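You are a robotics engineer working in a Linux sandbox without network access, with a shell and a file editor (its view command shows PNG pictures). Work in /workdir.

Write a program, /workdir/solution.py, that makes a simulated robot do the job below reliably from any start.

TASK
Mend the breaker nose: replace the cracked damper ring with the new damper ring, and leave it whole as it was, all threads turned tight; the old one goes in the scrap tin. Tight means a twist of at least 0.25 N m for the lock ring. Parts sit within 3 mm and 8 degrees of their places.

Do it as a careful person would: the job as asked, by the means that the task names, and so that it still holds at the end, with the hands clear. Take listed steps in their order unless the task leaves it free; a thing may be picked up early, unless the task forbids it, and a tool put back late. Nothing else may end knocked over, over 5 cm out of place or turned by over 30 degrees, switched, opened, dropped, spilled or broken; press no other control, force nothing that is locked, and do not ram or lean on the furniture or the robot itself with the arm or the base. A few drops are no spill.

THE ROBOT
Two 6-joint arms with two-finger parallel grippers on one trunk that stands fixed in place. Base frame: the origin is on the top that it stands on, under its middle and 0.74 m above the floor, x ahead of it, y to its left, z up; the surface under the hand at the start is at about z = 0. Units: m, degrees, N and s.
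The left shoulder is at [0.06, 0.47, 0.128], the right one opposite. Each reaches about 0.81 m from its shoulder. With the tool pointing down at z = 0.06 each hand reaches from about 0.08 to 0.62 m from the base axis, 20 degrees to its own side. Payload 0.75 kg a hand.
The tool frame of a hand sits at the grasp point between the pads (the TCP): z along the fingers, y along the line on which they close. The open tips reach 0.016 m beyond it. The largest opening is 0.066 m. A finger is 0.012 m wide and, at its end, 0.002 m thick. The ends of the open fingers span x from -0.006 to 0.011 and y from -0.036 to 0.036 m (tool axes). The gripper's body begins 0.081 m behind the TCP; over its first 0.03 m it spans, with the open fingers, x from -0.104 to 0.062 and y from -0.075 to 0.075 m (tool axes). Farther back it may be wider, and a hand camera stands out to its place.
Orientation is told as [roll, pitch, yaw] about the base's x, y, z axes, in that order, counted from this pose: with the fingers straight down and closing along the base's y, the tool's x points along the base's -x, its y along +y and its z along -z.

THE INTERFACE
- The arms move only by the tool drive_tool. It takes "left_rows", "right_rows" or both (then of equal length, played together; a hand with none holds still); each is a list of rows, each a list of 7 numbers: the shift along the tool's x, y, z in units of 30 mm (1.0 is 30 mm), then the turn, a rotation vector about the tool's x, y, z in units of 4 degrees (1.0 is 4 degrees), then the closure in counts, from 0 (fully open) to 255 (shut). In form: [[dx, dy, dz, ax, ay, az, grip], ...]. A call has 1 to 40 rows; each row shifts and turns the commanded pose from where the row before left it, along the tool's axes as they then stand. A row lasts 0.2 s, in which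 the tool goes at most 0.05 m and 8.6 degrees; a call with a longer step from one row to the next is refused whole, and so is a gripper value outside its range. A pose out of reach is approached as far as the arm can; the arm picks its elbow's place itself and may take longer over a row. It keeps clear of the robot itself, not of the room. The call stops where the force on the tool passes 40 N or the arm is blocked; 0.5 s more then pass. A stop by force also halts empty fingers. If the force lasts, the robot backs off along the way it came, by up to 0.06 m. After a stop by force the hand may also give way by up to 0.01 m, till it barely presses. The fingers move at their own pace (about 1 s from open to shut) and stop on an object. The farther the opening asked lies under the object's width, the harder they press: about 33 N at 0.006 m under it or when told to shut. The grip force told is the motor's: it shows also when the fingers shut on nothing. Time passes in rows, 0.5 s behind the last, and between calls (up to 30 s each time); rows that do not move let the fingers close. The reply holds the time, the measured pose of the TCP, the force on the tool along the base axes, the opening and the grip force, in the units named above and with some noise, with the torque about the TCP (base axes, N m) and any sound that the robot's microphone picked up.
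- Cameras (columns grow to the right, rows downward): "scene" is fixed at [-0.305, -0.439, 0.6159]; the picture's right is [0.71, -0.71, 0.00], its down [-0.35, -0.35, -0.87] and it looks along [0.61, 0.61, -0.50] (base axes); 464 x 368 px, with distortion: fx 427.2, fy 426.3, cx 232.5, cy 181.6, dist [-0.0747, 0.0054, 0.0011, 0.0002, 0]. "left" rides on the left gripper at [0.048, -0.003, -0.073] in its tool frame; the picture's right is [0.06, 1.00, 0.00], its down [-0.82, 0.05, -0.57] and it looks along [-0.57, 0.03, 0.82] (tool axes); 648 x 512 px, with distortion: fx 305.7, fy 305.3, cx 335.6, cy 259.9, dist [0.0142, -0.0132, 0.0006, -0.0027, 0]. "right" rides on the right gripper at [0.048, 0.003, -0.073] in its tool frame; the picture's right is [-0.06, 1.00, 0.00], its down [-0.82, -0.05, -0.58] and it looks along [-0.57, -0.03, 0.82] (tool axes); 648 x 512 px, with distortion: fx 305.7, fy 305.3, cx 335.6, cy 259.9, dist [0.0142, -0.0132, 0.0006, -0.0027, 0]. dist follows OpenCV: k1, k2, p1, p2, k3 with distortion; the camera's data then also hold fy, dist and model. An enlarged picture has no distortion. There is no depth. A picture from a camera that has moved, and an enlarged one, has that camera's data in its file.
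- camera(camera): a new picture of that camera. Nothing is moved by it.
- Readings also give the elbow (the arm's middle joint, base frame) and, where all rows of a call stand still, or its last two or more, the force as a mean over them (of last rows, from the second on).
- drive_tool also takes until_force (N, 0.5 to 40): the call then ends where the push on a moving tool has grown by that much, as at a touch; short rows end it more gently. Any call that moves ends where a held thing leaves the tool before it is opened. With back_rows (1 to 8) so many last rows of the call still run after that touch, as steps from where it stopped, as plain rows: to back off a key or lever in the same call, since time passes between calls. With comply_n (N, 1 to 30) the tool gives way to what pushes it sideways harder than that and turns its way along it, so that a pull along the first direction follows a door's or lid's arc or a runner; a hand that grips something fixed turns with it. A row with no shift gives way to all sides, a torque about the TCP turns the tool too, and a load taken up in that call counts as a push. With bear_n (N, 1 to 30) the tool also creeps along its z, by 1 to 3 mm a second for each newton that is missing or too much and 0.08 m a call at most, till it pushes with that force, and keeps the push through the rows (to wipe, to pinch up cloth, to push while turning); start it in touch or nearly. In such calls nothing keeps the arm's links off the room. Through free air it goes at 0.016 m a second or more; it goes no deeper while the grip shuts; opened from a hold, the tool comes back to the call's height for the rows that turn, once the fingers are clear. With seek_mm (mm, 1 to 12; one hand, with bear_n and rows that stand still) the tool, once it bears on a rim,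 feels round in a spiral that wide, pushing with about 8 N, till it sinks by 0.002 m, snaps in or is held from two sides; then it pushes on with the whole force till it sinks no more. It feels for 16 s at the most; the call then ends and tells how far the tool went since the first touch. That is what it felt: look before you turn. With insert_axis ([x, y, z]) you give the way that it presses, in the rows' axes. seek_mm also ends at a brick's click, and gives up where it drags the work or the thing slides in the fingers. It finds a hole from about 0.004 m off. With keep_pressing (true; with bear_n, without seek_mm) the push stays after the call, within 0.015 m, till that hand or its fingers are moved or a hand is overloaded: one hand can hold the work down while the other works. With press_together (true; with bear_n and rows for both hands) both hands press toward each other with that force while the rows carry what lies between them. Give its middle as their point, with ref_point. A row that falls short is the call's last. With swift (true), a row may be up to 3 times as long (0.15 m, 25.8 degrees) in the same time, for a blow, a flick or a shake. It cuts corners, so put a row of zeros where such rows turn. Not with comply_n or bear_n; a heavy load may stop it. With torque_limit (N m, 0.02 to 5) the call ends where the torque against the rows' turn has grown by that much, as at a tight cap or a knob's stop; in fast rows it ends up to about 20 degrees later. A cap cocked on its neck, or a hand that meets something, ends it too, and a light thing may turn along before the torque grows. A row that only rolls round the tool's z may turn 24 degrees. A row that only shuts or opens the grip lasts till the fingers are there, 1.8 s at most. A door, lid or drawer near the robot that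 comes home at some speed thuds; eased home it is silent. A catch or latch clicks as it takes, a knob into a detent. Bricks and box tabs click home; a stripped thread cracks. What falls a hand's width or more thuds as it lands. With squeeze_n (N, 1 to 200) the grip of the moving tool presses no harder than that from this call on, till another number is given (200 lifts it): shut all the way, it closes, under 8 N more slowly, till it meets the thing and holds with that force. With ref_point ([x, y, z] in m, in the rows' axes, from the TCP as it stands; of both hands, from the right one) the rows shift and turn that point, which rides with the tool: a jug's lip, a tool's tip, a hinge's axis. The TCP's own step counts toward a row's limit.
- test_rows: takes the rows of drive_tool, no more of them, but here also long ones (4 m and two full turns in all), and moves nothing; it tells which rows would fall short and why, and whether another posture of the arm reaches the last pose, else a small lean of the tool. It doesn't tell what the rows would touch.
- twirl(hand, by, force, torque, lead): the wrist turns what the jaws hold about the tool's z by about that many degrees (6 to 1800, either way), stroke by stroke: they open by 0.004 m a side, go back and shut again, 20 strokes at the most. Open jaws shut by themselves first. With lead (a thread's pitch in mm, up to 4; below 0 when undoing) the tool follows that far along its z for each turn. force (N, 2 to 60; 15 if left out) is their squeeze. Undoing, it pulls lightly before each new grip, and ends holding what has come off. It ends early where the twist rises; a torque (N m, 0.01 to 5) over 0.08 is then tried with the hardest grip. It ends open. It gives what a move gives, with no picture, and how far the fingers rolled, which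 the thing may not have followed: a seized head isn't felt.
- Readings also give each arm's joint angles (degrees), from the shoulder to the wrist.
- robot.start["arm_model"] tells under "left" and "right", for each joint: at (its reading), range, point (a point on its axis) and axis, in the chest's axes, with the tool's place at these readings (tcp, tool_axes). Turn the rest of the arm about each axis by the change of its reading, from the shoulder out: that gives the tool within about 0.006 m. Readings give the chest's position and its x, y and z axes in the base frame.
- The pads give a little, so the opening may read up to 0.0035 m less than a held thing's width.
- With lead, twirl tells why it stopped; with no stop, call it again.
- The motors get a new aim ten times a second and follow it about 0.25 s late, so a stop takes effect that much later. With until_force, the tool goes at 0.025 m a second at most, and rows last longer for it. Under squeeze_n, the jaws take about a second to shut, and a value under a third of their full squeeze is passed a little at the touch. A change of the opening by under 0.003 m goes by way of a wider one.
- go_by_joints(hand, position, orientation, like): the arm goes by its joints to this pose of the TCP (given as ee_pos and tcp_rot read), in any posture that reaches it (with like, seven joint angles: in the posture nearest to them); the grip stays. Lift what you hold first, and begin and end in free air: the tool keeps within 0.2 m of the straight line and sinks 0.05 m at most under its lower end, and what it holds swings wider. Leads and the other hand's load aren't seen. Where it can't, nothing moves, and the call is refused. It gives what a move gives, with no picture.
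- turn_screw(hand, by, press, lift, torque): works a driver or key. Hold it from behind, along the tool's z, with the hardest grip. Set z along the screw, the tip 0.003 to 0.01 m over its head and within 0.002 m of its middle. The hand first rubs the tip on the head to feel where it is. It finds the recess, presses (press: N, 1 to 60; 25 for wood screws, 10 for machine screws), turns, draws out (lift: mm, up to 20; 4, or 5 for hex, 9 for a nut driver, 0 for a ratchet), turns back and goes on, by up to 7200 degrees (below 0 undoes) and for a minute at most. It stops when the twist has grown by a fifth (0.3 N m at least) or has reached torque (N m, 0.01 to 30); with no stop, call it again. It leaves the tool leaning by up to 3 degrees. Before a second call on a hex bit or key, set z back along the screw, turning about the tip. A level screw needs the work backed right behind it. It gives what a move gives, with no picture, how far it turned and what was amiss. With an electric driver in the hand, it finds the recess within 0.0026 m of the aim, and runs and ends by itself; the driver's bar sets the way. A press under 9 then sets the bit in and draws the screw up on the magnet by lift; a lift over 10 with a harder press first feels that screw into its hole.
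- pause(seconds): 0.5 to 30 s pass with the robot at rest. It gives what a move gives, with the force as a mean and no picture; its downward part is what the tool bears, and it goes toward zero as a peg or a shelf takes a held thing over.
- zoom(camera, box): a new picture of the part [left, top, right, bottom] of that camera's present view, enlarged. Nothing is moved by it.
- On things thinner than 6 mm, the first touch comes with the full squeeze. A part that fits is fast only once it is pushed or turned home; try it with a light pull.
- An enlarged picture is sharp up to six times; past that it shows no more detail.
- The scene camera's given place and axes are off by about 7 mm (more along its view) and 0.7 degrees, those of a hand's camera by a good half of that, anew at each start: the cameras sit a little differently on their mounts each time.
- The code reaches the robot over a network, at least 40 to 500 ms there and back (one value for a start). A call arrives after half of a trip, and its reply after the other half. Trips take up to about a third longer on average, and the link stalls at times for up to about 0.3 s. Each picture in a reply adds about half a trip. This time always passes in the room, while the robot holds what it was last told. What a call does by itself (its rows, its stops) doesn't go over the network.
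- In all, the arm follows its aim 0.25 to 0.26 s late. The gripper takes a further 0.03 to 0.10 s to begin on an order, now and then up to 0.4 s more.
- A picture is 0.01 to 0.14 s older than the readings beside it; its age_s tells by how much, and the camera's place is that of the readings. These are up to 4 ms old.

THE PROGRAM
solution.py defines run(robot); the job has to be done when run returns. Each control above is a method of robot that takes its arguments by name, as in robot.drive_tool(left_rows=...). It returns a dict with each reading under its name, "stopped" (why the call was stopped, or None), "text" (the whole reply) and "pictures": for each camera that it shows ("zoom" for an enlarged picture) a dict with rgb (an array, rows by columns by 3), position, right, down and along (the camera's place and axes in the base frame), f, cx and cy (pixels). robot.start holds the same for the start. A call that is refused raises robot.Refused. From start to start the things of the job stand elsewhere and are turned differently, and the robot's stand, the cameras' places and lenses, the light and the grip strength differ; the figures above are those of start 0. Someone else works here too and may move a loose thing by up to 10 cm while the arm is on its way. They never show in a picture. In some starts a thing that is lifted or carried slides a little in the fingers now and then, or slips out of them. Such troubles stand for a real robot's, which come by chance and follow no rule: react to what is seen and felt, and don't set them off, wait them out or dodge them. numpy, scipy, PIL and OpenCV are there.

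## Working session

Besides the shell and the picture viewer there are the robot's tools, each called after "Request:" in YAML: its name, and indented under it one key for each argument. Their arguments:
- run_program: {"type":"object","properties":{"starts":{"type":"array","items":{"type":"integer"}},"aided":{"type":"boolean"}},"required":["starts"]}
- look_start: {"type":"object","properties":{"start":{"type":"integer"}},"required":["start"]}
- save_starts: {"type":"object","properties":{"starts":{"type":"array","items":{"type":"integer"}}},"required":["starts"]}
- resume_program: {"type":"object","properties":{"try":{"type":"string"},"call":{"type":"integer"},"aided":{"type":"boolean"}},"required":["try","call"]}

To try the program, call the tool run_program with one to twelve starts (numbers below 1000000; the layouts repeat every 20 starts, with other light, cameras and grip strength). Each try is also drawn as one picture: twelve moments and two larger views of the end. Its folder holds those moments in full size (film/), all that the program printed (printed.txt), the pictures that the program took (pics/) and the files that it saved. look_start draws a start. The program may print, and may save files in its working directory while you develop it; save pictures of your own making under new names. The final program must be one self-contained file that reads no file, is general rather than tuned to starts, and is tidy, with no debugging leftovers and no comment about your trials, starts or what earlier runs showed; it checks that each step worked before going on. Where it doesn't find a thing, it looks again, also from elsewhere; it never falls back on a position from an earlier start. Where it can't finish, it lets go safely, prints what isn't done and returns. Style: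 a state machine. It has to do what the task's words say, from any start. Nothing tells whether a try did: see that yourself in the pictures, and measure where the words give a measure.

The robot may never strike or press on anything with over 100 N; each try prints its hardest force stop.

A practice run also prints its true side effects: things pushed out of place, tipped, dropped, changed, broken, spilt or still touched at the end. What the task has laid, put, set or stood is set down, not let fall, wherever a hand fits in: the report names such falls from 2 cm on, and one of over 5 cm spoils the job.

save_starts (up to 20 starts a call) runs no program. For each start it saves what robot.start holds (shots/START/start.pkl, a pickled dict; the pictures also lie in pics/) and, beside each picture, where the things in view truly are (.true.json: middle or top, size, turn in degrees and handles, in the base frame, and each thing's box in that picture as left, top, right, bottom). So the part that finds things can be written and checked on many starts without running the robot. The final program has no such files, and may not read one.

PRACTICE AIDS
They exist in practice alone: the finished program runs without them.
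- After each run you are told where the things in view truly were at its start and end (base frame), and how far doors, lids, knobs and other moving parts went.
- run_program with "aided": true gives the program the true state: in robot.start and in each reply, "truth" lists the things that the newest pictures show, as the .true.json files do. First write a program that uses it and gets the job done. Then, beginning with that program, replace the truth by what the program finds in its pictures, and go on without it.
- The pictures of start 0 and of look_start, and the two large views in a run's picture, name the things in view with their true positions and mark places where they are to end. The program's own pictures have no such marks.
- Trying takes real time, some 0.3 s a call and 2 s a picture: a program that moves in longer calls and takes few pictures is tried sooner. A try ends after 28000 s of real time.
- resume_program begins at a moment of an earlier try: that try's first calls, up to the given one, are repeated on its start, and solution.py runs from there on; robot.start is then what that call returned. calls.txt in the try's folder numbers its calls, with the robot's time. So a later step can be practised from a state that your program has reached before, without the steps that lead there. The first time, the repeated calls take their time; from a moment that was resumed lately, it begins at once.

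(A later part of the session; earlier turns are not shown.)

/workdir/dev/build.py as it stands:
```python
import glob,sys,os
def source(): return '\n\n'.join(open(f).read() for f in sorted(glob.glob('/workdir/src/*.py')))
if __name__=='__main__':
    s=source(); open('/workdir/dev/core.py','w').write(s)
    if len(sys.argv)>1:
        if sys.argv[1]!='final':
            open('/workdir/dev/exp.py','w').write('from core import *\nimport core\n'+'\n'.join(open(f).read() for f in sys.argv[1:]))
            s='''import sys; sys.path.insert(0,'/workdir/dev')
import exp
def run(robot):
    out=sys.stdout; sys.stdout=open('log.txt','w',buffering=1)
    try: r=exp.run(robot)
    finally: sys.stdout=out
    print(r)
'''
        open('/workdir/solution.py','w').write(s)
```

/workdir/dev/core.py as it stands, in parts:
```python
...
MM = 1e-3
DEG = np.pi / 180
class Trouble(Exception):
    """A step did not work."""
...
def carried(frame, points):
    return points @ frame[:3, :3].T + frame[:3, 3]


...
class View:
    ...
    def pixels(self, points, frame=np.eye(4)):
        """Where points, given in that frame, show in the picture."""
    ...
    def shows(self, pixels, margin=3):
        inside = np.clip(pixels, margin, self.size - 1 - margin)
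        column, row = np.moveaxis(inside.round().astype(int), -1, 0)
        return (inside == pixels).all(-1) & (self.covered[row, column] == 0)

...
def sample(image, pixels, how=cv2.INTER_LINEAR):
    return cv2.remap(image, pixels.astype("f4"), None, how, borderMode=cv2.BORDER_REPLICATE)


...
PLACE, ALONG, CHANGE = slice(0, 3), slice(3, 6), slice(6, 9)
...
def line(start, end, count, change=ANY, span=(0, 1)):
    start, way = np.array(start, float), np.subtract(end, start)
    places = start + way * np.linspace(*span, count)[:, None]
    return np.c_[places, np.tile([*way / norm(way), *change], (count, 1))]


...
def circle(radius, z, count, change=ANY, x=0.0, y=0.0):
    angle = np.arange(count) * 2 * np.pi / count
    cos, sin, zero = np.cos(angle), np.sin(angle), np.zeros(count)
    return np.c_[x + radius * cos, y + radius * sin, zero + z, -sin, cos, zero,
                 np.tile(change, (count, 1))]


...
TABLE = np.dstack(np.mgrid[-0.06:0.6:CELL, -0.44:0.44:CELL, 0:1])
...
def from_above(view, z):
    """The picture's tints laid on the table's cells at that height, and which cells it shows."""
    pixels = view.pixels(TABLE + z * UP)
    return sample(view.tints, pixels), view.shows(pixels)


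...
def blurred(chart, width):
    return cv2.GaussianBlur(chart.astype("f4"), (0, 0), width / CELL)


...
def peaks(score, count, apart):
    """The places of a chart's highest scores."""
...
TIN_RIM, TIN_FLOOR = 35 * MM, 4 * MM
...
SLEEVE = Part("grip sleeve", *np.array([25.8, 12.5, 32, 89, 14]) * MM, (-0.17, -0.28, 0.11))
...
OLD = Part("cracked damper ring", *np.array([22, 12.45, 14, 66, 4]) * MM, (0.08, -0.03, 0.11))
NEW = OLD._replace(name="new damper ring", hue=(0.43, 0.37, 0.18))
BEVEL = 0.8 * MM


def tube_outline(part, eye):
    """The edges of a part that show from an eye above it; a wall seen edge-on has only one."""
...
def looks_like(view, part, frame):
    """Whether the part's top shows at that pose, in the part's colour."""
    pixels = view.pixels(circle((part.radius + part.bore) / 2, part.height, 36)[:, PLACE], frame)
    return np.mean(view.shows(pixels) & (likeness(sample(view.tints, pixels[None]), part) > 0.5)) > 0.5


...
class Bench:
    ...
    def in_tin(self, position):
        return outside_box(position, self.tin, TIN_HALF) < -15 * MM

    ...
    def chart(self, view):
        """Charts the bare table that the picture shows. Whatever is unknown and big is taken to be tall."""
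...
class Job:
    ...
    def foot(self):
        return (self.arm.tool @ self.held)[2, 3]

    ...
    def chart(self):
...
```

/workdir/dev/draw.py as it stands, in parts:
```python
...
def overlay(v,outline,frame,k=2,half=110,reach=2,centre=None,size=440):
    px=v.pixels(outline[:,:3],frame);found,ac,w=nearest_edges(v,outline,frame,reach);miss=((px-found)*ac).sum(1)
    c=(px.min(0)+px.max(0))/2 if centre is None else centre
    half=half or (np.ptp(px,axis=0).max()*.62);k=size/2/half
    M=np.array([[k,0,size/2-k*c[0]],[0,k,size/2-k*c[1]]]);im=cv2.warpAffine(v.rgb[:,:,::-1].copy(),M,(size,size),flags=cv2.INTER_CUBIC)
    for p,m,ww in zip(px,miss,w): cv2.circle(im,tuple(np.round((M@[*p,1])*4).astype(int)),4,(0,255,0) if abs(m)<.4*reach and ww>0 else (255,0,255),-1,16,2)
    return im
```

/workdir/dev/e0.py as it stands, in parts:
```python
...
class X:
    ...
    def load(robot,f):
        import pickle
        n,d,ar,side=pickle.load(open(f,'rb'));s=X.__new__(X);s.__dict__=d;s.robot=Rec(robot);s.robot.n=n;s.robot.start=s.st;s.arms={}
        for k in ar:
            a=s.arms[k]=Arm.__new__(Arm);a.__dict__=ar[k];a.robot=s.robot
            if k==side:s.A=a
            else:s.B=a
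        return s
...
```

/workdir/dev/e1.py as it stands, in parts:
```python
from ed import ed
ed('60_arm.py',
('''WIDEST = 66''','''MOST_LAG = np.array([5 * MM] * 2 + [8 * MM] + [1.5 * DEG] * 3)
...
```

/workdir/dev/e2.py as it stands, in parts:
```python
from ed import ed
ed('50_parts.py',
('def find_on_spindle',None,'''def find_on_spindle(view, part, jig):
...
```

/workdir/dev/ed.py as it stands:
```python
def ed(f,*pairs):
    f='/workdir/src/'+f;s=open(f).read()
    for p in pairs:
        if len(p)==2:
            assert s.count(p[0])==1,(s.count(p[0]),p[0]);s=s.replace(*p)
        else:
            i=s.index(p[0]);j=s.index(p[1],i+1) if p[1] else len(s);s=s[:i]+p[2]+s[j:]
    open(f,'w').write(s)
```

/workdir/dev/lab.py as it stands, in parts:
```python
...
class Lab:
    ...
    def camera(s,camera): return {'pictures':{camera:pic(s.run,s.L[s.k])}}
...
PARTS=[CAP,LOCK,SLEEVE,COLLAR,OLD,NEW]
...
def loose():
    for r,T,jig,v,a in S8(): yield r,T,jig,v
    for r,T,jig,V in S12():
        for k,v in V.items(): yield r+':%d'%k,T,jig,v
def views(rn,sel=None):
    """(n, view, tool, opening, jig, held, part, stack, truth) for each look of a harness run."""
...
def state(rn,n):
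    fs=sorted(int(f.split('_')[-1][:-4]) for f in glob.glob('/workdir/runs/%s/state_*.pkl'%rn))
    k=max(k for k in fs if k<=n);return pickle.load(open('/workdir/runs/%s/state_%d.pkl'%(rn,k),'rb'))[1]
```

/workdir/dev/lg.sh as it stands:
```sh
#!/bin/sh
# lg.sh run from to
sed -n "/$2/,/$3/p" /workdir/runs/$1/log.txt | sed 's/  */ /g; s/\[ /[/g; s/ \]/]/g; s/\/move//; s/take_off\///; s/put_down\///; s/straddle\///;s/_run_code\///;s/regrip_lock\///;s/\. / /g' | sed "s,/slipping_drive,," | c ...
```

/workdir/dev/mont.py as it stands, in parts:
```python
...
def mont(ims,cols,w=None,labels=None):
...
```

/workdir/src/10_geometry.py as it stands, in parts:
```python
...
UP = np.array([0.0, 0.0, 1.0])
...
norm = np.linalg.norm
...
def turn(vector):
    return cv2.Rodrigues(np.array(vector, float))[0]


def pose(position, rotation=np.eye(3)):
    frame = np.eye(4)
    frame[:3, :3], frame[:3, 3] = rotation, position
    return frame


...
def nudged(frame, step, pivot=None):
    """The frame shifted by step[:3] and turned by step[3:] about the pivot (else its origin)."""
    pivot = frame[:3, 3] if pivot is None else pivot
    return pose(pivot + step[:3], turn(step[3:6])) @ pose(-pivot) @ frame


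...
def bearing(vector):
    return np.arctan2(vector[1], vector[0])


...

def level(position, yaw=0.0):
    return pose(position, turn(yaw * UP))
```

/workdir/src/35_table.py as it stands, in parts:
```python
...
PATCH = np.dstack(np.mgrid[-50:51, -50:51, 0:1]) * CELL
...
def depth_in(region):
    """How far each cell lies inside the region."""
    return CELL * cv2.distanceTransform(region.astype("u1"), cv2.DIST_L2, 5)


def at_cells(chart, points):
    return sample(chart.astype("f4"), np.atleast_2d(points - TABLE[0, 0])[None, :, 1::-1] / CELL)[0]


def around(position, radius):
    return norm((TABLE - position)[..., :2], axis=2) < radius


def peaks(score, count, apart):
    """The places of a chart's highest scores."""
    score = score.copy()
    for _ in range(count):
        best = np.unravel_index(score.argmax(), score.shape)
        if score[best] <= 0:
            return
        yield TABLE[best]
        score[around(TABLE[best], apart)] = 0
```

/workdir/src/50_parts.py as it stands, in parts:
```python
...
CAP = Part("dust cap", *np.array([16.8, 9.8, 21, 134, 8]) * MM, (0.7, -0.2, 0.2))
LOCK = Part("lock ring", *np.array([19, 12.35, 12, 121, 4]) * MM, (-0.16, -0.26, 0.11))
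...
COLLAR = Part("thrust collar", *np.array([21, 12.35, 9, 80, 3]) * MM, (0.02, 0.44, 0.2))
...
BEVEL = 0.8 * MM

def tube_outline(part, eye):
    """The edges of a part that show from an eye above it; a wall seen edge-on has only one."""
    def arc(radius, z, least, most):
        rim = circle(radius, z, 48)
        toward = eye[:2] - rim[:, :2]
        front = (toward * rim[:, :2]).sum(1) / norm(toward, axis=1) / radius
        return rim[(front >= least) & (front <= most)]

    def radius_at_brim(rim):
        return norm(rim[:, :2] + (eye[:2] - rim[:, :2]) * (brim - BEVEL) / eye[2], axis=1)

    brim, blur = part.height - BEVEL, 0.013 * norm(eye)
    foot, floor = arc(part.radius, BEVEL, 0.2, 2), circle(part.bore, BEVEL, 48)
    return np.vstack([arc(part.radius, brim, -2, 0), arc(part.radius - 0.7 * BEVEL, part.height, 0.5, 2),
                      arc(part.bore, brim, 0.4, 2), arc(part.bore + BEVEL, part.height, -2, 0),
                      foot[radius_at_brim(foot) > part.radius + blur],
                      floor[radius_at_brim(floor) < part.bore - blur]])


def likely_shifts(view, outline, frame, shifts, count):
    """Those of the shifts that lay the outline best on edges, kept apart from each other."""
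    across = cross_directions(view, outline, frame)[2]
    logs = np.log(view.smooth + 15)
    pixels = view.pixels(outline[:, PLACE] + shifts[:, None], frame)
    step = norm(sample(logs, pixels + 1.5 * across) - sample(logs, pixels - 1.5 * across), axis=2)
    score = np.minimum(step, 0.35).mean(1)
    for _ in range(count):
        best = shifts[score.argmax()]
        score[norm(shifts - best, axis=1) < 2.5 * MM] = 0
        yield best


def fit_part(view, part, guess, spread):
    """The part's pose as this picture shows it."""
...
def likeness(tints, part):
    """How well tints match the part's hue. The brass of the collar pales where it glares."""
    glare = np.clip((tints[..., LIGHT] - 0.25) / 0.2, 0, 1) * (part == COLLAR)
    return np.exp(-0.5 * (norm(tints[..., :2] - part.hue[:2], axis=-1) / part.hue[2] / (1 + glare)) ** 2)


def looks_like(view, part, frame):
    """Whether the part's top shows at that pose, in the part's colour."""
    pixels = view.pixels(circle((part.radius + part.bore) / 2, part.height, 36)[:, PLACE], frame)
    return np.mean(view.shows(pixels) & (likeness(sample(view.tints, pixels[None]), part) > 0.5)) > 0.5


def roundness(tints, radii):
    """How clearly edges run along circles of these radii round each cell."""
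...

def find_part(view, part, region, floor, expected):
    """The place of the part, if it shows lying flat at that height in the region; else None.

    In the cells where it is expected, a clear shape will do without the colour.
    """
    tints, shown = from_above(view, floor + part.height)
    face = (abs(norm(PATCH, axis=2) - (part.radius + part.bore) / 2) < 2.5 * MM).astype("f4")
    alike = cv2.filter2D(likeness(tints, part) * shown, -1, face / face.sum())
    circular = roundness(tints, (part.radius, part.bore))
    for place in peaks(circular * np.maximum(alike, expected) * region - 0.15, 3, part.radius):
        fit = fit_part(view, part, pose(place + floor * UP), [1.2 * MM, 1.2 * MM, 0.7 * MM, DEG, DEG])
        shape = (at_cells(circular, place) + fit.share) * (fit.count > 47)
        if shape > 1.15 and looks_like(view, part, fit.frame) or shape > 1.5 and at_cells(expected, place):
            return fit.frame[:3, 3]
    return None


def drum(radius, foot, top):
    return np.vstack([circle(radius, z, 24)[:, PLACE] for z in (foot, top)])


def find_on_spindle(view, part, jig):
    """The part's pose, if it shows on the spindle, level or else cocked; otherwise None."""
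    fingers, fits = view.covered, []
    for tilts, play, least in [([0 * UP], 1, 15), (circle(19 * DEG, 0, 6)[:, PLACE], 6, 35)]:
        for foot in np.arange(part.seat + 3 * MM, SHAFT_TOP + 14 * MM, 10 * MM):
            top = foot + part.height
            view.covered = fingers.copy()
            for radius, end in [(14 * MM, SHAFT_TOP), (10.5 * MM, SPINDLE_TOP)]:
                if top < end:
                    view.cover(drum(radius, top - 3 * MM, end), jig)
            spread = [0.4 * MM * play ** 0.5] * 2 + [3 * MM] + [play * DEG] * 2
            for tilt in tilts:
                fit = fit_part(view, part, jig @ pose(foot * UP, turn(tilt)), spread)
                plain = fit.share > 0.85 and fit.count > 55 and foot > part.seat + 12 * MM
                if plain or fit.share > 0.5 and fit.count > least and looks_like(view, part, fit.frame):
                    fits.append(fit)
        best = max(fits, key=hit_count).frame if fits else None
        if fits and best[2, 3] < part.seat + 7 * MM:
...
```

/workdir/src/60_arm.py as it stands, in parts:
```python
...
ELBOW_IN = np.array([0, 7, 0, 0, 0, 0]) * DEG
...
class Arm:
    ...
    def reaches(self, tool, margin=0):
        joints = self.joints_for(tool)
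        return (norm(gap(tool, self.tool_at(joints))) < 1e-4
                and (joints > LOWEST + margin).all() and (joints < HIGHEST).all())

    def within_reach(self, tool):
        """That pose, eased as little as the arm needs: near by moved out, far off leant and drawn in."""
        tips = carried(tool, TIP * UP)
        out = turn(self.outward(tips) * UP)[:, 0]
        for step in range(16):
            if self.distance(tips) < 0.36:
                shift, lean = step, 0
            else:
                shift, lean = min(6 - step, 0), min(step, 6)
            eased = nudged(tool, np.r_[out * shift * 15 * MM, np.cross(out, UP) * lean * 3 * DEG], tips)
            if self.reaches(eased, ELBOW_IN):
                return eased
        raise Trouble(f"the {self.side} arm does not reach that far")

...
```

View /workdir/dev/m1.png

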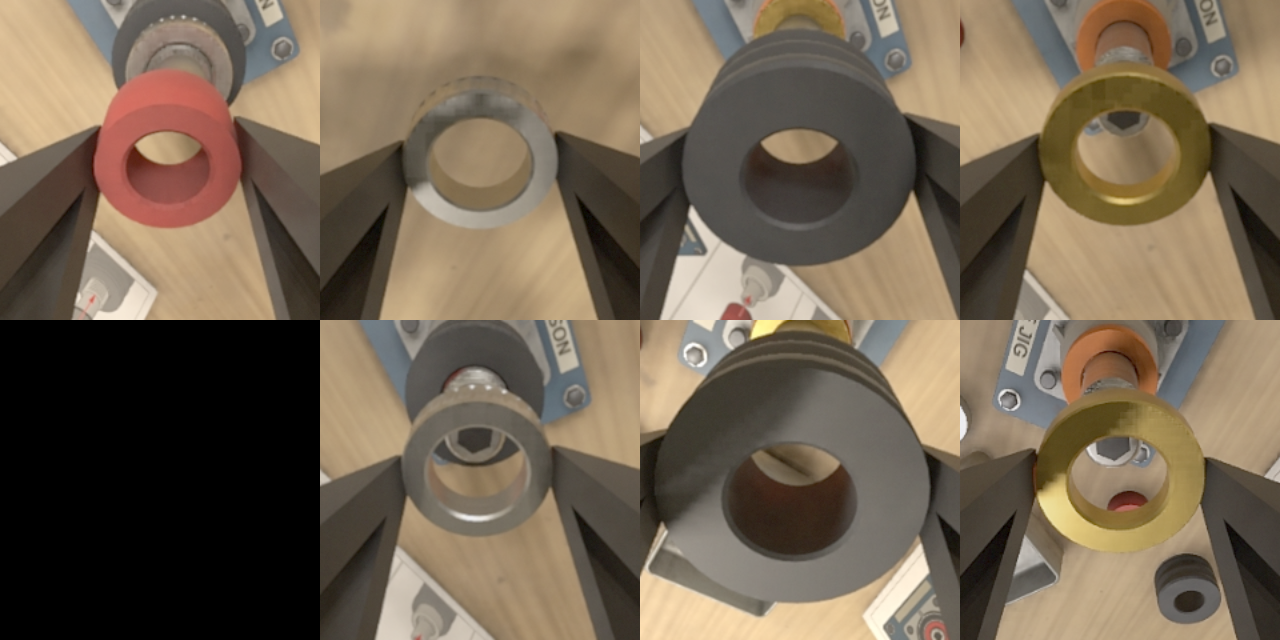

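```bash
cd /workdir; cp -r src dev/src_backup_026; for d in runs/02[06]_*; do echo -n "$(grep -c 'snap' $d/log.txt)/$(grep -c 'pop' $d/log.txt) "; done; echo; grep -h -B2 -A2 snap runs/026_start15[69]/log.txt | cut -c1-190; grep -h "heard" runs/02[06]_*/log.txt | grep -o "heard: [a-z, ]*" | sort | uniq -c; grep -n "INJECT" runs/023_*/log.txt | grep -E " (24|90|12)$" | cut -c1-100; grep -n "tilt 90" runs/021*/log.txt | head -3 | cut -c1-100; N=50 W=150 dev/lg.sh 023_start155 '== [0-9]+ SCREW' 'UNSCREW' | grep "screw/roll\|==" | head -24
```

```text
1/1 1/1 1/1 0/1 1/1 1/1 1/1 1/1 1/1 1/1 1/1 1/1 1/1 0/1 0/1 1/1 1/1 1/1 0/1 1/1 1/1 1/1 1/1 1/1 
322 l press/glide/move 6 [ -0.2  -0.7 159.2] [ 0.1 -0.1] j6 1 w 32.7 g 33 [-2.  3. -4.] 0.04 foot [ -0.3  -0.5 150.5] 
323 l press/glide/move 6 [ -0.1  -1.  148.4] [ 0.  -0.3] j6 1 w 32.7 g 33 [-4.  8. -9.] 0.02 foot [ -0.2  -0.8 139.7] 
324 l press/glide/move 7 [ -0.   -1.6 143.3] [ 0.4 -0.8] j6 1 w 32.7 g 33 [-1.  4.  1.] -0.02 foot [ -0.   -1.5 134.6] ['heard: snap']
325 l slide_on/let_go/grip 2 [ -0.   -1.7 143.3] [ 0.4 -0.9] j6 1 w 47.7 g 0 [ 3. -5.  3.] 0.01 foot [ -0.   -1.6 134.6] 
326 l slide_on/glide/move 7 [ -0.1   0.  175.2] [ 0.1 -0.1] j6 1 w 47.7 g 0 [-3.  7. -6.] 0.03  
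--
301 r press/glide/move 6 [  0.4   1.9 157.2] [-0.1  0.1] j6 -0 w 32.9 g 33 [ 5. 12.  4.] 0.02 foot [  0.    0.8 149.6] 
302 r press/glide/move 6 [  0.2   2.  145.8] [-0.1  0.1] j6 -0 w 32.9 g 33 [ 4. 13.  3.] 0.01 foot [ -0.2   0.8 138.2] 
303 r press/glide/move 7 [  0.9   1.9 142.5] [0.3 1. ] j6 -0 w 32.9 g 33 [1. 2. 6.] -0.1 foot [  0.5   0.9 134.9] ['heard: snap']
304 r press/glide/move 7 [  0.9   2.  142.5] [0.4 1.3] j6 0 w 32.9 g 33 [ 0. -8.  2.] -0.07 foot [  0.5   1.  134.9] 
305 r press/glide/move 8 [  1.    2.  142.3] [0.5 1.7] j6 -0 w 32.9 g 34 [ 3. 11. 20.] -0.14 foot [  0.6   1.1 134.7] 
     24 heard: pop
     20 heard: snap
      2 heard: thud
runs/023_start151/log.txt:403:!! INJECT lock at [-60. -61. 179.] -> [-63. -60. -3.] 24
runs/023_start152/log.txt:80:!! INJECT cap at [-109. 25. 174.] -> [-119. 61. -5.] 90
runs/023_start155/log.txt:222:!! INJECT collar at [-63. -65. 170.] -> [-75. -64. -1.] 12
runs/021_start135/log.txt:75:   T cap [-280.  197.   -6.] tilt 90 yaw 135.0
runs/021_start135/log.txt:80:!! cap k1 [-280.  197.   -6.] r 342 tilt 90
```

```bash
cd /workdir/dev; python3 - <<'E'
from ed import ed
ed('10_geometry.py',("def level(position",None,'''def level(position, yaw=0.0):
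    return pose(position, turn(yaw * UP))


def tilted(position, axis):
    """The pose whose z axis is tipped from the upright straight to that axis."""
    hinge = np.cross(UP, axis)
    return pose(position, turn(hinge * np.arctan2(norm(hinge), axis[2]) / max(norm(hinge), 1e-9)))
'''))
ed('60_arm.py',("        for step in range(16):\n            if self.distance","        raise Trouble(f\"the {self.side} arm does not",'''        for step in range(16):
            for shift, lean in [(step, 0), (min(6 - step, 0), min(step, 6))]:
                eased = nudged(tool, np.r_[out * shift * 15 * MM, np.cross(out, UP) * lean * 3 * DEG], tips)
                if self.reaches(eased, ELBOW_IN):
                    return eased
'''))
ed('50_parts.py',
 ('''    """The edges of a part that show from an eye above it; a wall seen edge-on has only one."""''','''    """The edges of a part that show from an eye above its middle; a wall seen edge-on has only one."""'''),
 ("    return np.vstack([arc(part.radius, brim, -2, 0)","\n\n\ndef likely_shifts",'''    edges = [arc(part.radius - 0.7 * BEVEL, part.height, 0.5, 2),
             foot[radius_at_brim(foot) > part.radius + blur]]
    if eye[2] > part.height:
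        edges += [arc(part.radius, brim, -2, 0), arc(part.bore, brim, 0.4, 2),
                  arc(part.bore + BEVEL, part.height, -2, 0), floor[radius_at_brim(floor) < part.bore - blur]]
    if norm(eye[:2]) > 1.4 * eye[2] + part.radius:
        for angle in bearing(eye) + np.array([-1, 1]) * np.arccos(min(1, part.radius / norm(eye[:2]))):
            flank = part.radius * turn(angle * UP)[:, 0]
            edges.append(line(flank, flank + part.height * UP, int(part.height / (1.5 * MM)), span=(0.1, 0.9)))
    return np.vstack(edges)'''),
 ("def drum(radius",'''def find_askew(view, part, region, floor):
    """The part's pose, if it shows in the region lying tilted or on its side; else None."""
    tints, shown = from_above(view, floor + part.radius)
    alike, eye = likeness(tints, part) * shown, view.camera[:3, 3]
    blob = blurred(alike, 0.7 * part.radius) - blurred(alike, 1.5 * part.radius)
    fits = []
    for place in peaks(blob * region - 0.03, 2, 2 * part.radius):
        for tilt, count in [(18, 6), (42, 10), (66, 12), (90, 24)]:
            height = part.radius * np.sin(tilt * DEG) + part.height / 2 * np.cos(tilt * DEG)
            ray = place + (floor + part.radius) * UP - eye
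            for hinge in circle(tilt * DEG, 0, count)[:, PLACE]:
                guess = pose(eye + ray * (floor + height - eye[2]) / ray[2], turn(hinge)) @ pose(-part.height / 2 * UP)
                if view.eye(guess)[2] > part.height / 2:
                    fits.append(fit_part(view, part, guess, [2 * MM] * 3 + [7 * DEG] * 2))
    return fits


def drum(radius'''))
E
python3 build.py; cat > t33.py <<'E'
from lab import *
cases=[('026_start162',COLLAR,[131,190,192,199,201,206],np.array([.158,.086,0])),('023_start151',LOCK,None,None),('023_start152',CAP,None,None),('023_start155',COLLAR,None,None),('021_start135',CAP,None,None),('022_start142',LOCK,None,None)]
out=[]
for rn,P,sel,at in cases:
    k=0
    for n,v,tool,op,jig,held,part,stack,T in views(rn,sel):
        if sel is None:
            t=T.get(P.name)
            if held is not None or t is None or not 9<t['tilt']<171 or t['centre'][2]>.04: continue
            at=np.array(t['centre'])
        if not v.shows(v.pixels(at),25) or norm(v.camera[:3,3]-at)>.45: continue
        if k<7: out.append((rn,n,P,v,at,jig,None if sel else t['tilt']))
        k+=1
    print(rn,k)
pickle.dump(out,open('askew.pkl','wb'))
E
python3 t33.py; cat draw.py mont.py
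```

```text
026_start162 6
023_start151 152
023_start152 84
023_start155 6
021_start135 1
022_start142 0
from core import *
def overlay(v,outline,frame,k=2,half=110,reach=2,centre=None,size=440):
    px=v.pixels(outline[:,:3],frame);found,ac,w=nearest_edges(v,outline,frame,reach);miss=((px-found)*ac).sum(1)
    c=(px.min(0)+px.max(0))/2 if centre is None else centre
    half=half or (np.ptp(px,axis=0).max()*.62);k=size/2/half
    M=np.array([[k,0,size/2-k*c[0]],[0,k,size/2-k*c[1]]]);im=cv2.warpAffine(v.rgb[:,:,::-1].copy(),M,(size,size),flags=cv2.INTER_CUBIC)
    for p,m,ww in zip(px,miss,w): cv2.circle(im,tuple(np.round((M@[*p,1])*4).astype(int)),4,(0,255,0) if abs(m)<.4*reach and ww>0 else (255,0,255),-1,16,2)
    return im
import sys,cv2,numpy as np
def mont(ims,cols,w=None,labels=None):
    h0,w0=ims[0].shape[:2]
    w=w or w0; h=int(h0*w/w0)
    out=np.zeros((h*((len(ims)+cols-1)//cols),w*cols,3),np.uint8)
    for i,im in enumerate(ims):
        t=cv2.resize(im,(w,h),interpolation=cv2.INTER_AREA if w<im.shape[1] else cv2.INTER_CUBIC)
        if labels: cv2.putText(t,str(labels[i]),(4,16),0,0.55,(0,255,255),2)
        out[i//cols*h:i//cols*h+h,i%cols*w:i%cols*w+w]=t
    return out
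if __name__=='__main__':
    out,cols,w=sys.argv[1:4]; fs=sys.argv[4:]
    cv2.imwrite(out,mont([cv2.imread(f) for f in fs],int(cols),int(w),['/'.join(f.replace('/pics','').replace('.png','').split('/')[-2:]) for f in fs]))
```

```bash
cd /workdir/dev; cat > t34.py <<'E'
from lab import *
ims=[];lb=[]
for rn,n,P,v,at,jig,tilt in pickle.load(open('askew.pkl','rb')):
    b=state(rn,n).bench;b.chart(v);t=time.time()
    F=find_askew(v,P,b.from_tall>0,0.);dt=time.time()-t
    if not F: print(rn,n,'none');continue
    F.sort(key=lambda f:-f.count*f.share**2)
    d=lambda f:norm((carried(f.frame,P.height/2*UP)-at)[:2])/MM
    s=lambda f:'d%.0f z%.0f t%.0f b%.0f %.2f %d %d'%(d(f),carried(f.frame,P.height/2*UP)[2]/MM,np.arccos(f.frame[2,2])/DEG,bearing(f.frame[:,2])/DEG,f.share,f.count,looks_like(v,P,f.frame))
    o=[f for f in F if abs(f.frame[:,2]@F[0].frame[:,2])<.97 and d(f)<20];w=[f for f in F if d(f)>20]
    print(rn[-3:],n,tilt,'%.0f %.1fs'%(norm(v.camera[:3,3]-at)/MM,dt),s(F[0]),'|',o and s(o[0]),'|',w and s(w[0]))
    f=F[0].frame;ims.append(overlay(v,tube_outline(P,v.eye(f)),f,half=0,size=240));lb.append(n)
cv2.imwrite('m1.png',mont(ims,7,labels=lb))
E
python3 t34.py
```

```text
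162 131 None 412 7.0s d24 z10 t22 b-65 0.84 79 1 | [] | d24 z10 t22 b-65 0.84 79 1
162 190 None 258 4.1s d27 z8 t19 b-64 0.99 83 1 | [] | d27 z8 t19 b-64 0.99 83 1
162 192 None 133 4.3s d26 z10 t22 b-65 0.85 85 1 | d19 z15 t40 b54 0.27 32 1 | d26 z10 t22 b-65 0.85 85 1
162 199 None 269 4.4s d23 z9 t20 b-60 1.00 83 1 | d19 z21 t89 b-90 0.32 37 1 | d23 z9 t20 b-60 1.00 83 1
162 201 None 142 3.9s d23 z10 t21 b-61 0.86 83 1 | d17 z15 t41 b55 0.31 36 1 | d23 z10 t21 b-61 0.86 83 1
162 206 None 142 4.6s d23 z10 t22 b-62 0.84 82 1 | d17 z16 t39 b88 0.31 37 1 | d23 z10 t22 b-62 0.84 82 1
151 233 24 393 3.9s d220 z19 t69 b-25 0.75 89 1 | [] | d220 z19 t69 b-25 0.75 89 1
151 235 24 242 3.1s d388 z8 t29 b12 0.57 68 1 | [] | d388 z8 t29 b12 0.57 68 1
151 237 24 142 3.9s d166 z10 t19 b-21 0.68 69 1 | [] | d166 z10 t19 b-21 0.68 69 1
151 239 24 245 3.5s d387 z7 t28 b18 0.50 59 1 | [] | d387 z7 t28 b18 0.50 59 1
151 241 24 393 4.7s d219 z19 t69 b-25 0.76 91 1 | [] | d219 z19 t69 b-25 0.76 91 1
151 243 24 245 3.4s d388 z7 t26 b20 0.49 58 1 | [] | d388 z7 t26 b20 0.49 58 1
151 245 24 142 4.0s d166 z10 t20 b-21 0.70 71 1 | [] | d166 z10 t20 b-21 0.70 71 1
152 49 90 374 3.1s d11 z17 t87 b116 0.77 99 0 | d14 z20 t71 b-62 0.72 94 0 | []
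152 51 90 382 3.2s d11 z17 t86 b114 0.67 86 0 | d13 z20 t73 b-59 0.65 85 0 | []
152 53 90 377 3.1s d12 z17 t88 b120 0.88 115 0 | d14 z20 t74 b-63 0.76 99 0 | []
152 55 90 339 3.0s d14 z18 t89 b-63 0.86 111 0 | d19 z17 t91 b-155 0.59 77 0 | []
152 57 90 298 2.3s d14 z19 t88 b-62 0.92 120 0 | d14 z20 t67 b116 0.56 73 0 | []
152 69 90 449 2.7s d14 z17 t89 b-62 0.87 112 1 | d13 z17 t85 b-134 0.54 70 1 | []
152 73 90 370 2.6s d11 z18 t90 b-61 0.81 83 1 | d7 z16 t83 b23 0.53 70 0 | []
155 128 12 414 4.0s d45 z10 t13 b-167 0.98 80 1 | [] | d45 z10 t13 b-167 0.98 80 1
155 148 12 410 3.9s d45 z10 t13 b-169 0.96 80 1 | [] | d45 z10 t13 b-169 0.96 80 1
155 150 12 286 4.2s d42 z8 t10 b-157 0.93 84 1 | [] | d42 z8 t10 b-157 0.93 84 1
155 172 12 264 4.0s d34 z21 t92 b92 0.56 39 0 | [] | d34 z21 t92 b92 0.56 39 0
155 196 12 271 3.6s d42 z7 t10 b-162 1.00 83 1 | [] | d42 z7 t10 b-162 1.00 83 1
155 198 12 153 3.8s d42 z8 t10 b-155 0.99 109 1 | [] | d42 z8 t10 b-155 0.99 109 1
135 47 90 295 2.2s d36 z17 t88 b-131 0.63 82 1 | [] | d36 z17 t88 b-131 0.63 82 1
```

View /workdir/dev/m1.png

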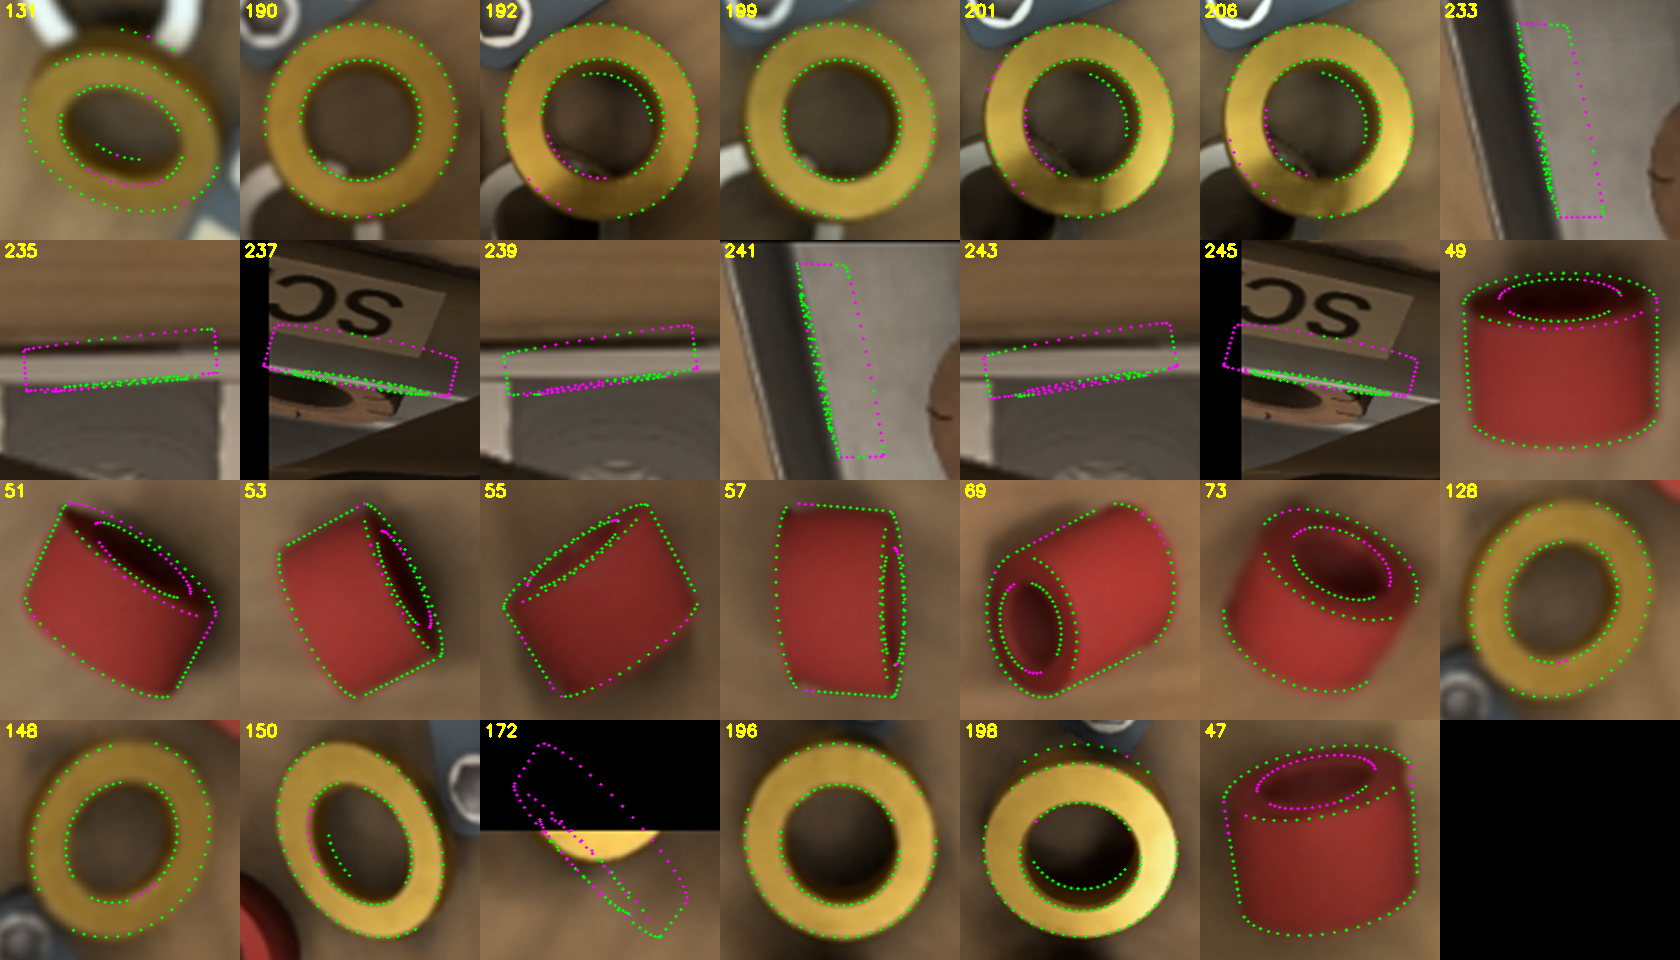

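```bash
cd /workdir/dev; python3 - <<'E'
from ed import ed
ed('50_parts.py',
 ("    edges = [arc(part.radius - 0.7","    if norm(eye[:2]) > 1.4",'''    near_rim, far_rim = arc(part.radius - 0.7 * BEVEL, part.height, 0.5, 2), arc(part.radius, brim, -2, 0)
    edges = [far_rim if eye[2] > part.height else near_rim, foot[radius_at_brim(foot) > part.radius + blur]]
    if shows_top(part, eye):
        edges += [near_rim, arc(part.bore, brim, 0.4, 2), arc(part.bore + BEVEL, part.height, -2, 0),
                  floor[radius_at_brim(floor) < part.bore - blur]]
'''),
 ("def tube_outline(",'''def shows_top(part, eye):
    return eye[2] - part.height > 0.3 * norm(eye)


def tube_outline('''),
 ('''    """Whether the part's top shows at that pose''',"    return np.mean(view.shows(pixels) & (likeness",'''    """Whether the part's colour shows at that pose."""
    z = part.height if shows_top(part, view.eye(frame)) else part.height / 2
    pixels = view.pixels(circle((part.radius + part.bore) / 2, z, 36)[:, PLACE], frame)
'''),
 ("def find_part(","def drum(",'''def find_part(view, part, region, floor, expected):
    """The part's pose, if it shows in the region on a floor of that height; else None.

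    In the cells where it is expected, a clear shape will do without the colour.
    """
    tints, shown = from_above(view, floor + part.height)
    coloured, face = likeness(tints, part) * shown, hoop((part.radius + part.bore) / 2)
    alike = cv2.filter2D(coloured, -1, face / face.sum())
    circular = roundness(tints, (part.radius, part.bore))
    places = list(peaks(circular * np.maximum(alike, expected) * region - 0.15, 3, part.radius))
    for place in places:
        fit = fit_part(view, part, pose(place + floor * UP), [1.2 * MM, 1.2 * MM, 0.7 * MM, DEG, DEG])
        shape = (at_cells(circular, place) + fit.share) * (fit.count > 47)
        if shape > 1.15 and looks_like(view, part, fit.frame) or shape > 1.5 and at_cells(expected, place):
            return pose(fit.frame[:3, 3])
    patches = blurred(coloured, 0.7 * part.radius)
    lone = patches - cv2.dilate(patches, hoop(1.7 * part.radius))
    places[1:] = [*peaks(lone * region - 0.08, 2, part.radius), *peaks(depth_in(expected) * region, 1, 0)]
    fits = [fit for place in places for fit in fit_askew(view, part, place + (floor + part.height) * UP, floor)
            if fit.share > 0.6 and fit.count > 40 and looks_like(view, part, fit.frame)]
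    FITS[:] = fits
    return max(fits, key=lambda fit: fit.count * fit.share ** 2).frame if fits else None


FITS = []
def fit_askew(view, part, place, floor):
    """Fits of the part at any tilt, resting on the floor on the line of sight through that place."""
    eye = view.camera[:3, 3]
    for tilt, count in [(18 * DEG, 6), (42 * DEG, 10), (66 * DEG, 12), (90 * DEG, 24)]:
        height = floor + part.radius * np.sin(tilt) + part.height / 2 * np.cos(tilt)
        middle = eye + (place - eye) * (height - eye[2]) / (place - eye)[2]
        for hinge in circle(tilt, 0, count)[:, PLACE]:
            guess = pose(middle, turn(hinge)) @ pose(-part.height / 2 * UP)
            if view.eye(guess)[2] > part.height / 2:
                yield fit_part(view, part, guess, [2 * MM] * 3 + [7 * DEG] * 2)


'''))
ed('35_table.py',("def peaks(",'''def hoop(radius):
    return (abs(norm(PATCH, axis=2) - radius) < 2.5 * MM).astype("u1")


def peaks('''))
E
python3 build.py; cat > t34.py <<'E'
from lab import *
ims=[];lb=[]
for rn,n,P,v,at,jig,tilt in pickle.load(open('askew.pkl','rb')):
    b=state(rn,n).bench;b.chart(v);t=time.time();FITS[:]=[]
    f=find_part(v,P,b.from_tall>0,0.,around(b.loose[P],7*MM) if P in b.loose else b.wood&False);dt=time.time()-t
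    if f is None: print(rn,n,'none');continue
    F=sorted(FITS,key=lambda f:-f.count*f.share**2)
    print(rn[-3:],n,tilt,P in b.loose,'%.0f %.1fs'%(norm(v.camera[:3,3]-at)/MM,dt),carried(f,P.height/2*UP)/MM,'t%.0f b%.0f'%(np.arccos(f[2,2])/DEG,bearing(f[:,2])/DEG),F and '%.2f %d'%(F[0].share,F[0].count))
    ims.append(overlay(v,tube_outline(P,v.eye(f)),f,half=0,size=200));lb.append(n)
cv2.imwrite('m1.png',mont(ims[6:20],7,labels=lb[6:20]))
E
python3 t34.py
```

```text
162 131 None True 412 0.2s [161.9 109.1   4.3] t0 b0 []
162 190 None True 258 0.2s [164.7 110.8   4.7] t0 b0 []
162 192 None False 133 4.2s [163.3 111.    9.9] t21 b-66 0.86 84
162 199 None True 269 0.1s [163.2 107.4   4.5] t0 b0 []
162 201 None False 142 3.8s [162.6 108.5  10.6] t21 b-62 0.87 84
162 206 None False 142 3.8s [162.6 108.3   9.9] t22 b-63 0.85 83
151 233 24 True 393 0.1s [152.6 -63.    5.9] t0 b0 []
023_start151 235 none
151 237 24 False 142 6.6s [154.3 -65.8  12.4] t25 b-159 0.86 96
023_start151 239 none
151 241 24 True 393 0.1s [152.6 -62.9   5.9] t0 b0 []
023_start151 243 none
151 245 24 False 142 4.7s [154.3 -65.6  12.3] t25 b-158 0.83 95
152 49 90 False 374 4.1s [160.8  90.8  19.5] t56 b-60 0.99 71
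152 51 90 False 382 5.3s [161.7  90.7  18.9] t58 b-53 0.90 66
152 53 90 False 377 6.1s [158.9  91.6  16.9] t87 b119 1.00 72
152 55 90 False 339 4.1s [157.   90.   16.4] t87 b-63 0.93 68
152 57 90 False 298 6.3s [158.5  88.9  17.5] t87 b-62 0.93 68
152 69 90 False 449 4.0s [157.8  89.8  17.7] t89 b-62 0.89 116
152 73 90 False 370 4.2s [161.3  90.1  19.9] t90 b-62 0.79 81
155 128 12 True 414 0.1s [203.7 -76.9   4.2] t0 b0 []
155 148 12 True 410 0.1s [203.1 -77.8   4.3] t0 b0 []
155 150 12 True 286 0.1s [200.9 -78.7   4.4] t0 b0 []
023_start155 172 none
155 196 12 True 271 0.1s [200.5 -77.4   3.4] t0 b0 []
155 198 12 True 153 0.1s [201.3 -77.7   4.8] t0 b0 []
135 47 90 False 295 4.0s [-16.9 165.2  17.4] t88 b-130 0.66 86
```

View /workdir/dev/m1.png

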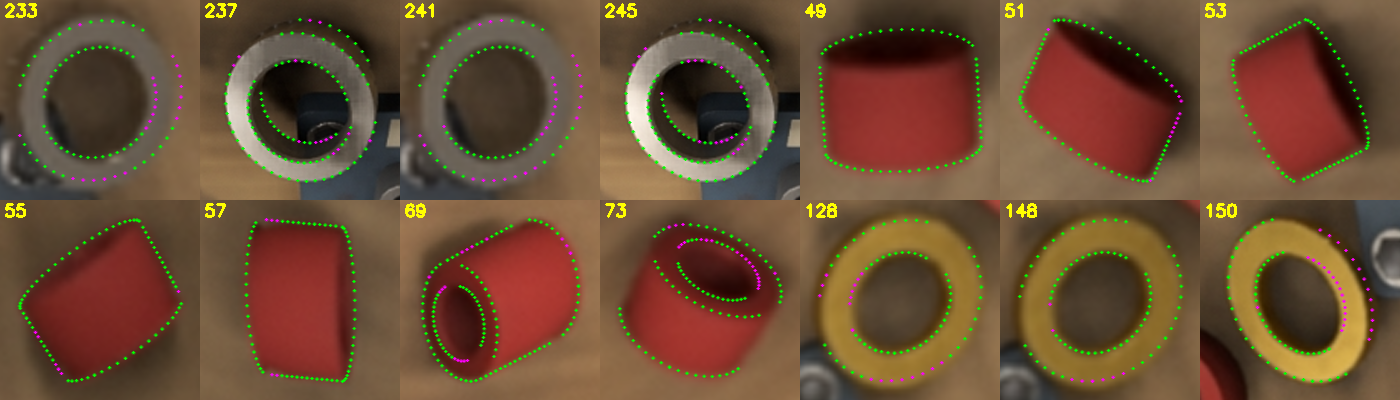

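```bash
cd /workdir/dev; python3 - <<'E'
from ed import ed
ed('50_parts.py',
 ("    near_rim, far_rim =","    if norm(eye[:2]) > 1.4",'''    edges = [arc(part.radius - 0.7 * BEVEL, part.height, 0.5, 2),
             foot[radius_at_brim(foot) > part.radius + blur]]
    if elevation(part, eye) > 4 * DEG:
        edges += [arc(part.radius, brim, -2, 0)]
    if elevation(part, eye) > GRAZING:
        edges += [arc(part.bore, brim, 0.4, 2), arc(part.bore + BEVEL, part.height, -2, 0),
                  floor[radius_at_brim(floor) < part.bore - blur]]
'''),
 ("def shows_top","def tube_outline",'''def middle(part, frame):
    return carried(frame, part.height / 2 * UP)


def elevation(part, eye):
    """How steeply the eye looks onto the part's top."""
    return np.arctan2(eye[2] - part.height, norm(eye[:2]))


'''),
 ("BEVEL = 0.8 * MM\n","BEVEL = 0.8 * MM\nGRAZING = 18 * DEG\n"),
 ("if shows_top(part, view.eye(frame)) else","if elevation(part, view.eye(frame)) > GRAZING else"),
 ("        middle = eye + (place","        centre = eye + (place"),("pose(middle, turn(hinge))","pose(centre, turn(hinge))"))
E
python3 build.py; python3 t34.py | grep "^152\|^135"; cat > t35.py <<'E'
from lab import *
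import random
random.seed(int(sys.argv[1]))
runs=['020_start121','020_start123','020_start124','020_start127','020_start128','020_start129','020_start130','020_start72','020_start77','019_start76','019_start78','019_start79'][int(sys.argv[1])::2]
for rn in runs:
    V=list(views(rn));off=None;N=0
    for n,v,tool,op,jig,held,part,stack,T in random.sample([x for x in V if x[5] is None and x[0]>5],10):
        b=state(rn,max(n,33)).bench if n>39 else state(rn,45).bench
        if n<=39: b.stack=[OLD,COLLAR,SLEEVE,LOCK,CAP]
        else: b.stack=stack
        b.chart(v)
        for P in PARTS:
          for fl,w in[(0.,~b.in_tin(TABLE)),(TIN_FLOOR,b.in_tin(TABLE))]:
            FITS[:]=[];f=find_part(v,P,(b.from_tall>0)&w,fl,b.wood&False);N+=1
            if f is not None and FITS:
                F=max(FITS,key=lambda f:f.count*f.share**2);t=T.get(P.name)
                d=norm((middle(P,f)-b.nose+np.array(V[3][8]['dust cap']['centre'])-t['centre'])[:2])/MM if t else 999
                print(rn,n,P.name,'d%.0f t%.0f %.2f %d'%(d,np.arccos(f[2,2])/DEG,F.share,F.count),flush=True)
                cv2.imwrite('fp/%s_%d_%s_%d.png'%(rn[-3:],n,P.name[:4],d),overlay(v,tube_outline(P,v.eye(f)),f,half=50,size=200))
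    print(rn,'done',N,flush=True)
E
mkdir -p fp; cp core.py core_t35.py; (OMP_NUM_THREADS=1 python3 t35.py 0 > t35_0.txt 2>&1 &) ; (OMP_NUM_THREADS=1 python3 t35.py 1 > t35_1.txt 2>&1 &); sleep 240; cat t35_0.txt t35_1.txt
```

```text
152 49 90 False 374 6.0s [160.3  91.4  18.2] t90 b119 0.97 85
152 51 90 False 382 6.1s [161.3  91.4  18.4] t89 b117 0.84 74
152 53 90 False 377 5.8s [158.3  92.   18.5] t89 b118 0.99 87
152 55 90 False 339 5.6s [157.1  89.5  17.5] t89 b-62 0.85 75
152 57 90 False 298 5.8s [158.8  88.6  19. ] t88 b-62 0.94 83
152 69 90 False 449 6.8s [157.8  89.8  17.7] t89 b-62 0.89 116
152 73 90 False 370 6.0s [161.3  90.1  19.9] t90 b-62 0.79 81
135 47 90 False 295 5.8s [-16.9 165.2  17.4] t88 b-130 0.66 86
020_start121 154 lock ring d273 t27 0.64 75
020_start121 193 cracked damper ring d109 t94 0.61 66
020_start121 149 lock ring d78 t69 0.64 49
020_start121 91 lock ring d539 t99 0.70 71
020_start121 done 120
020_start124 248 lock ring d424 t99 0.67 68
020_start124 248 grip sleeve d289 t43 0.66 51
020_start124 52 grip sleeve d155 t51 0.62 47
020_start123 15 lock ring d48 t98 0.94 48
020_start123 193 lock ring d130 t88 0.64 49
020_start123 193 grip sleeve d110 t90 0.61 57
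020_start123 173 grip sleeve d111 t94 0.60 59
020_start123 done 120
020_start127 22 lock ring d49 t93 0.87 45
```

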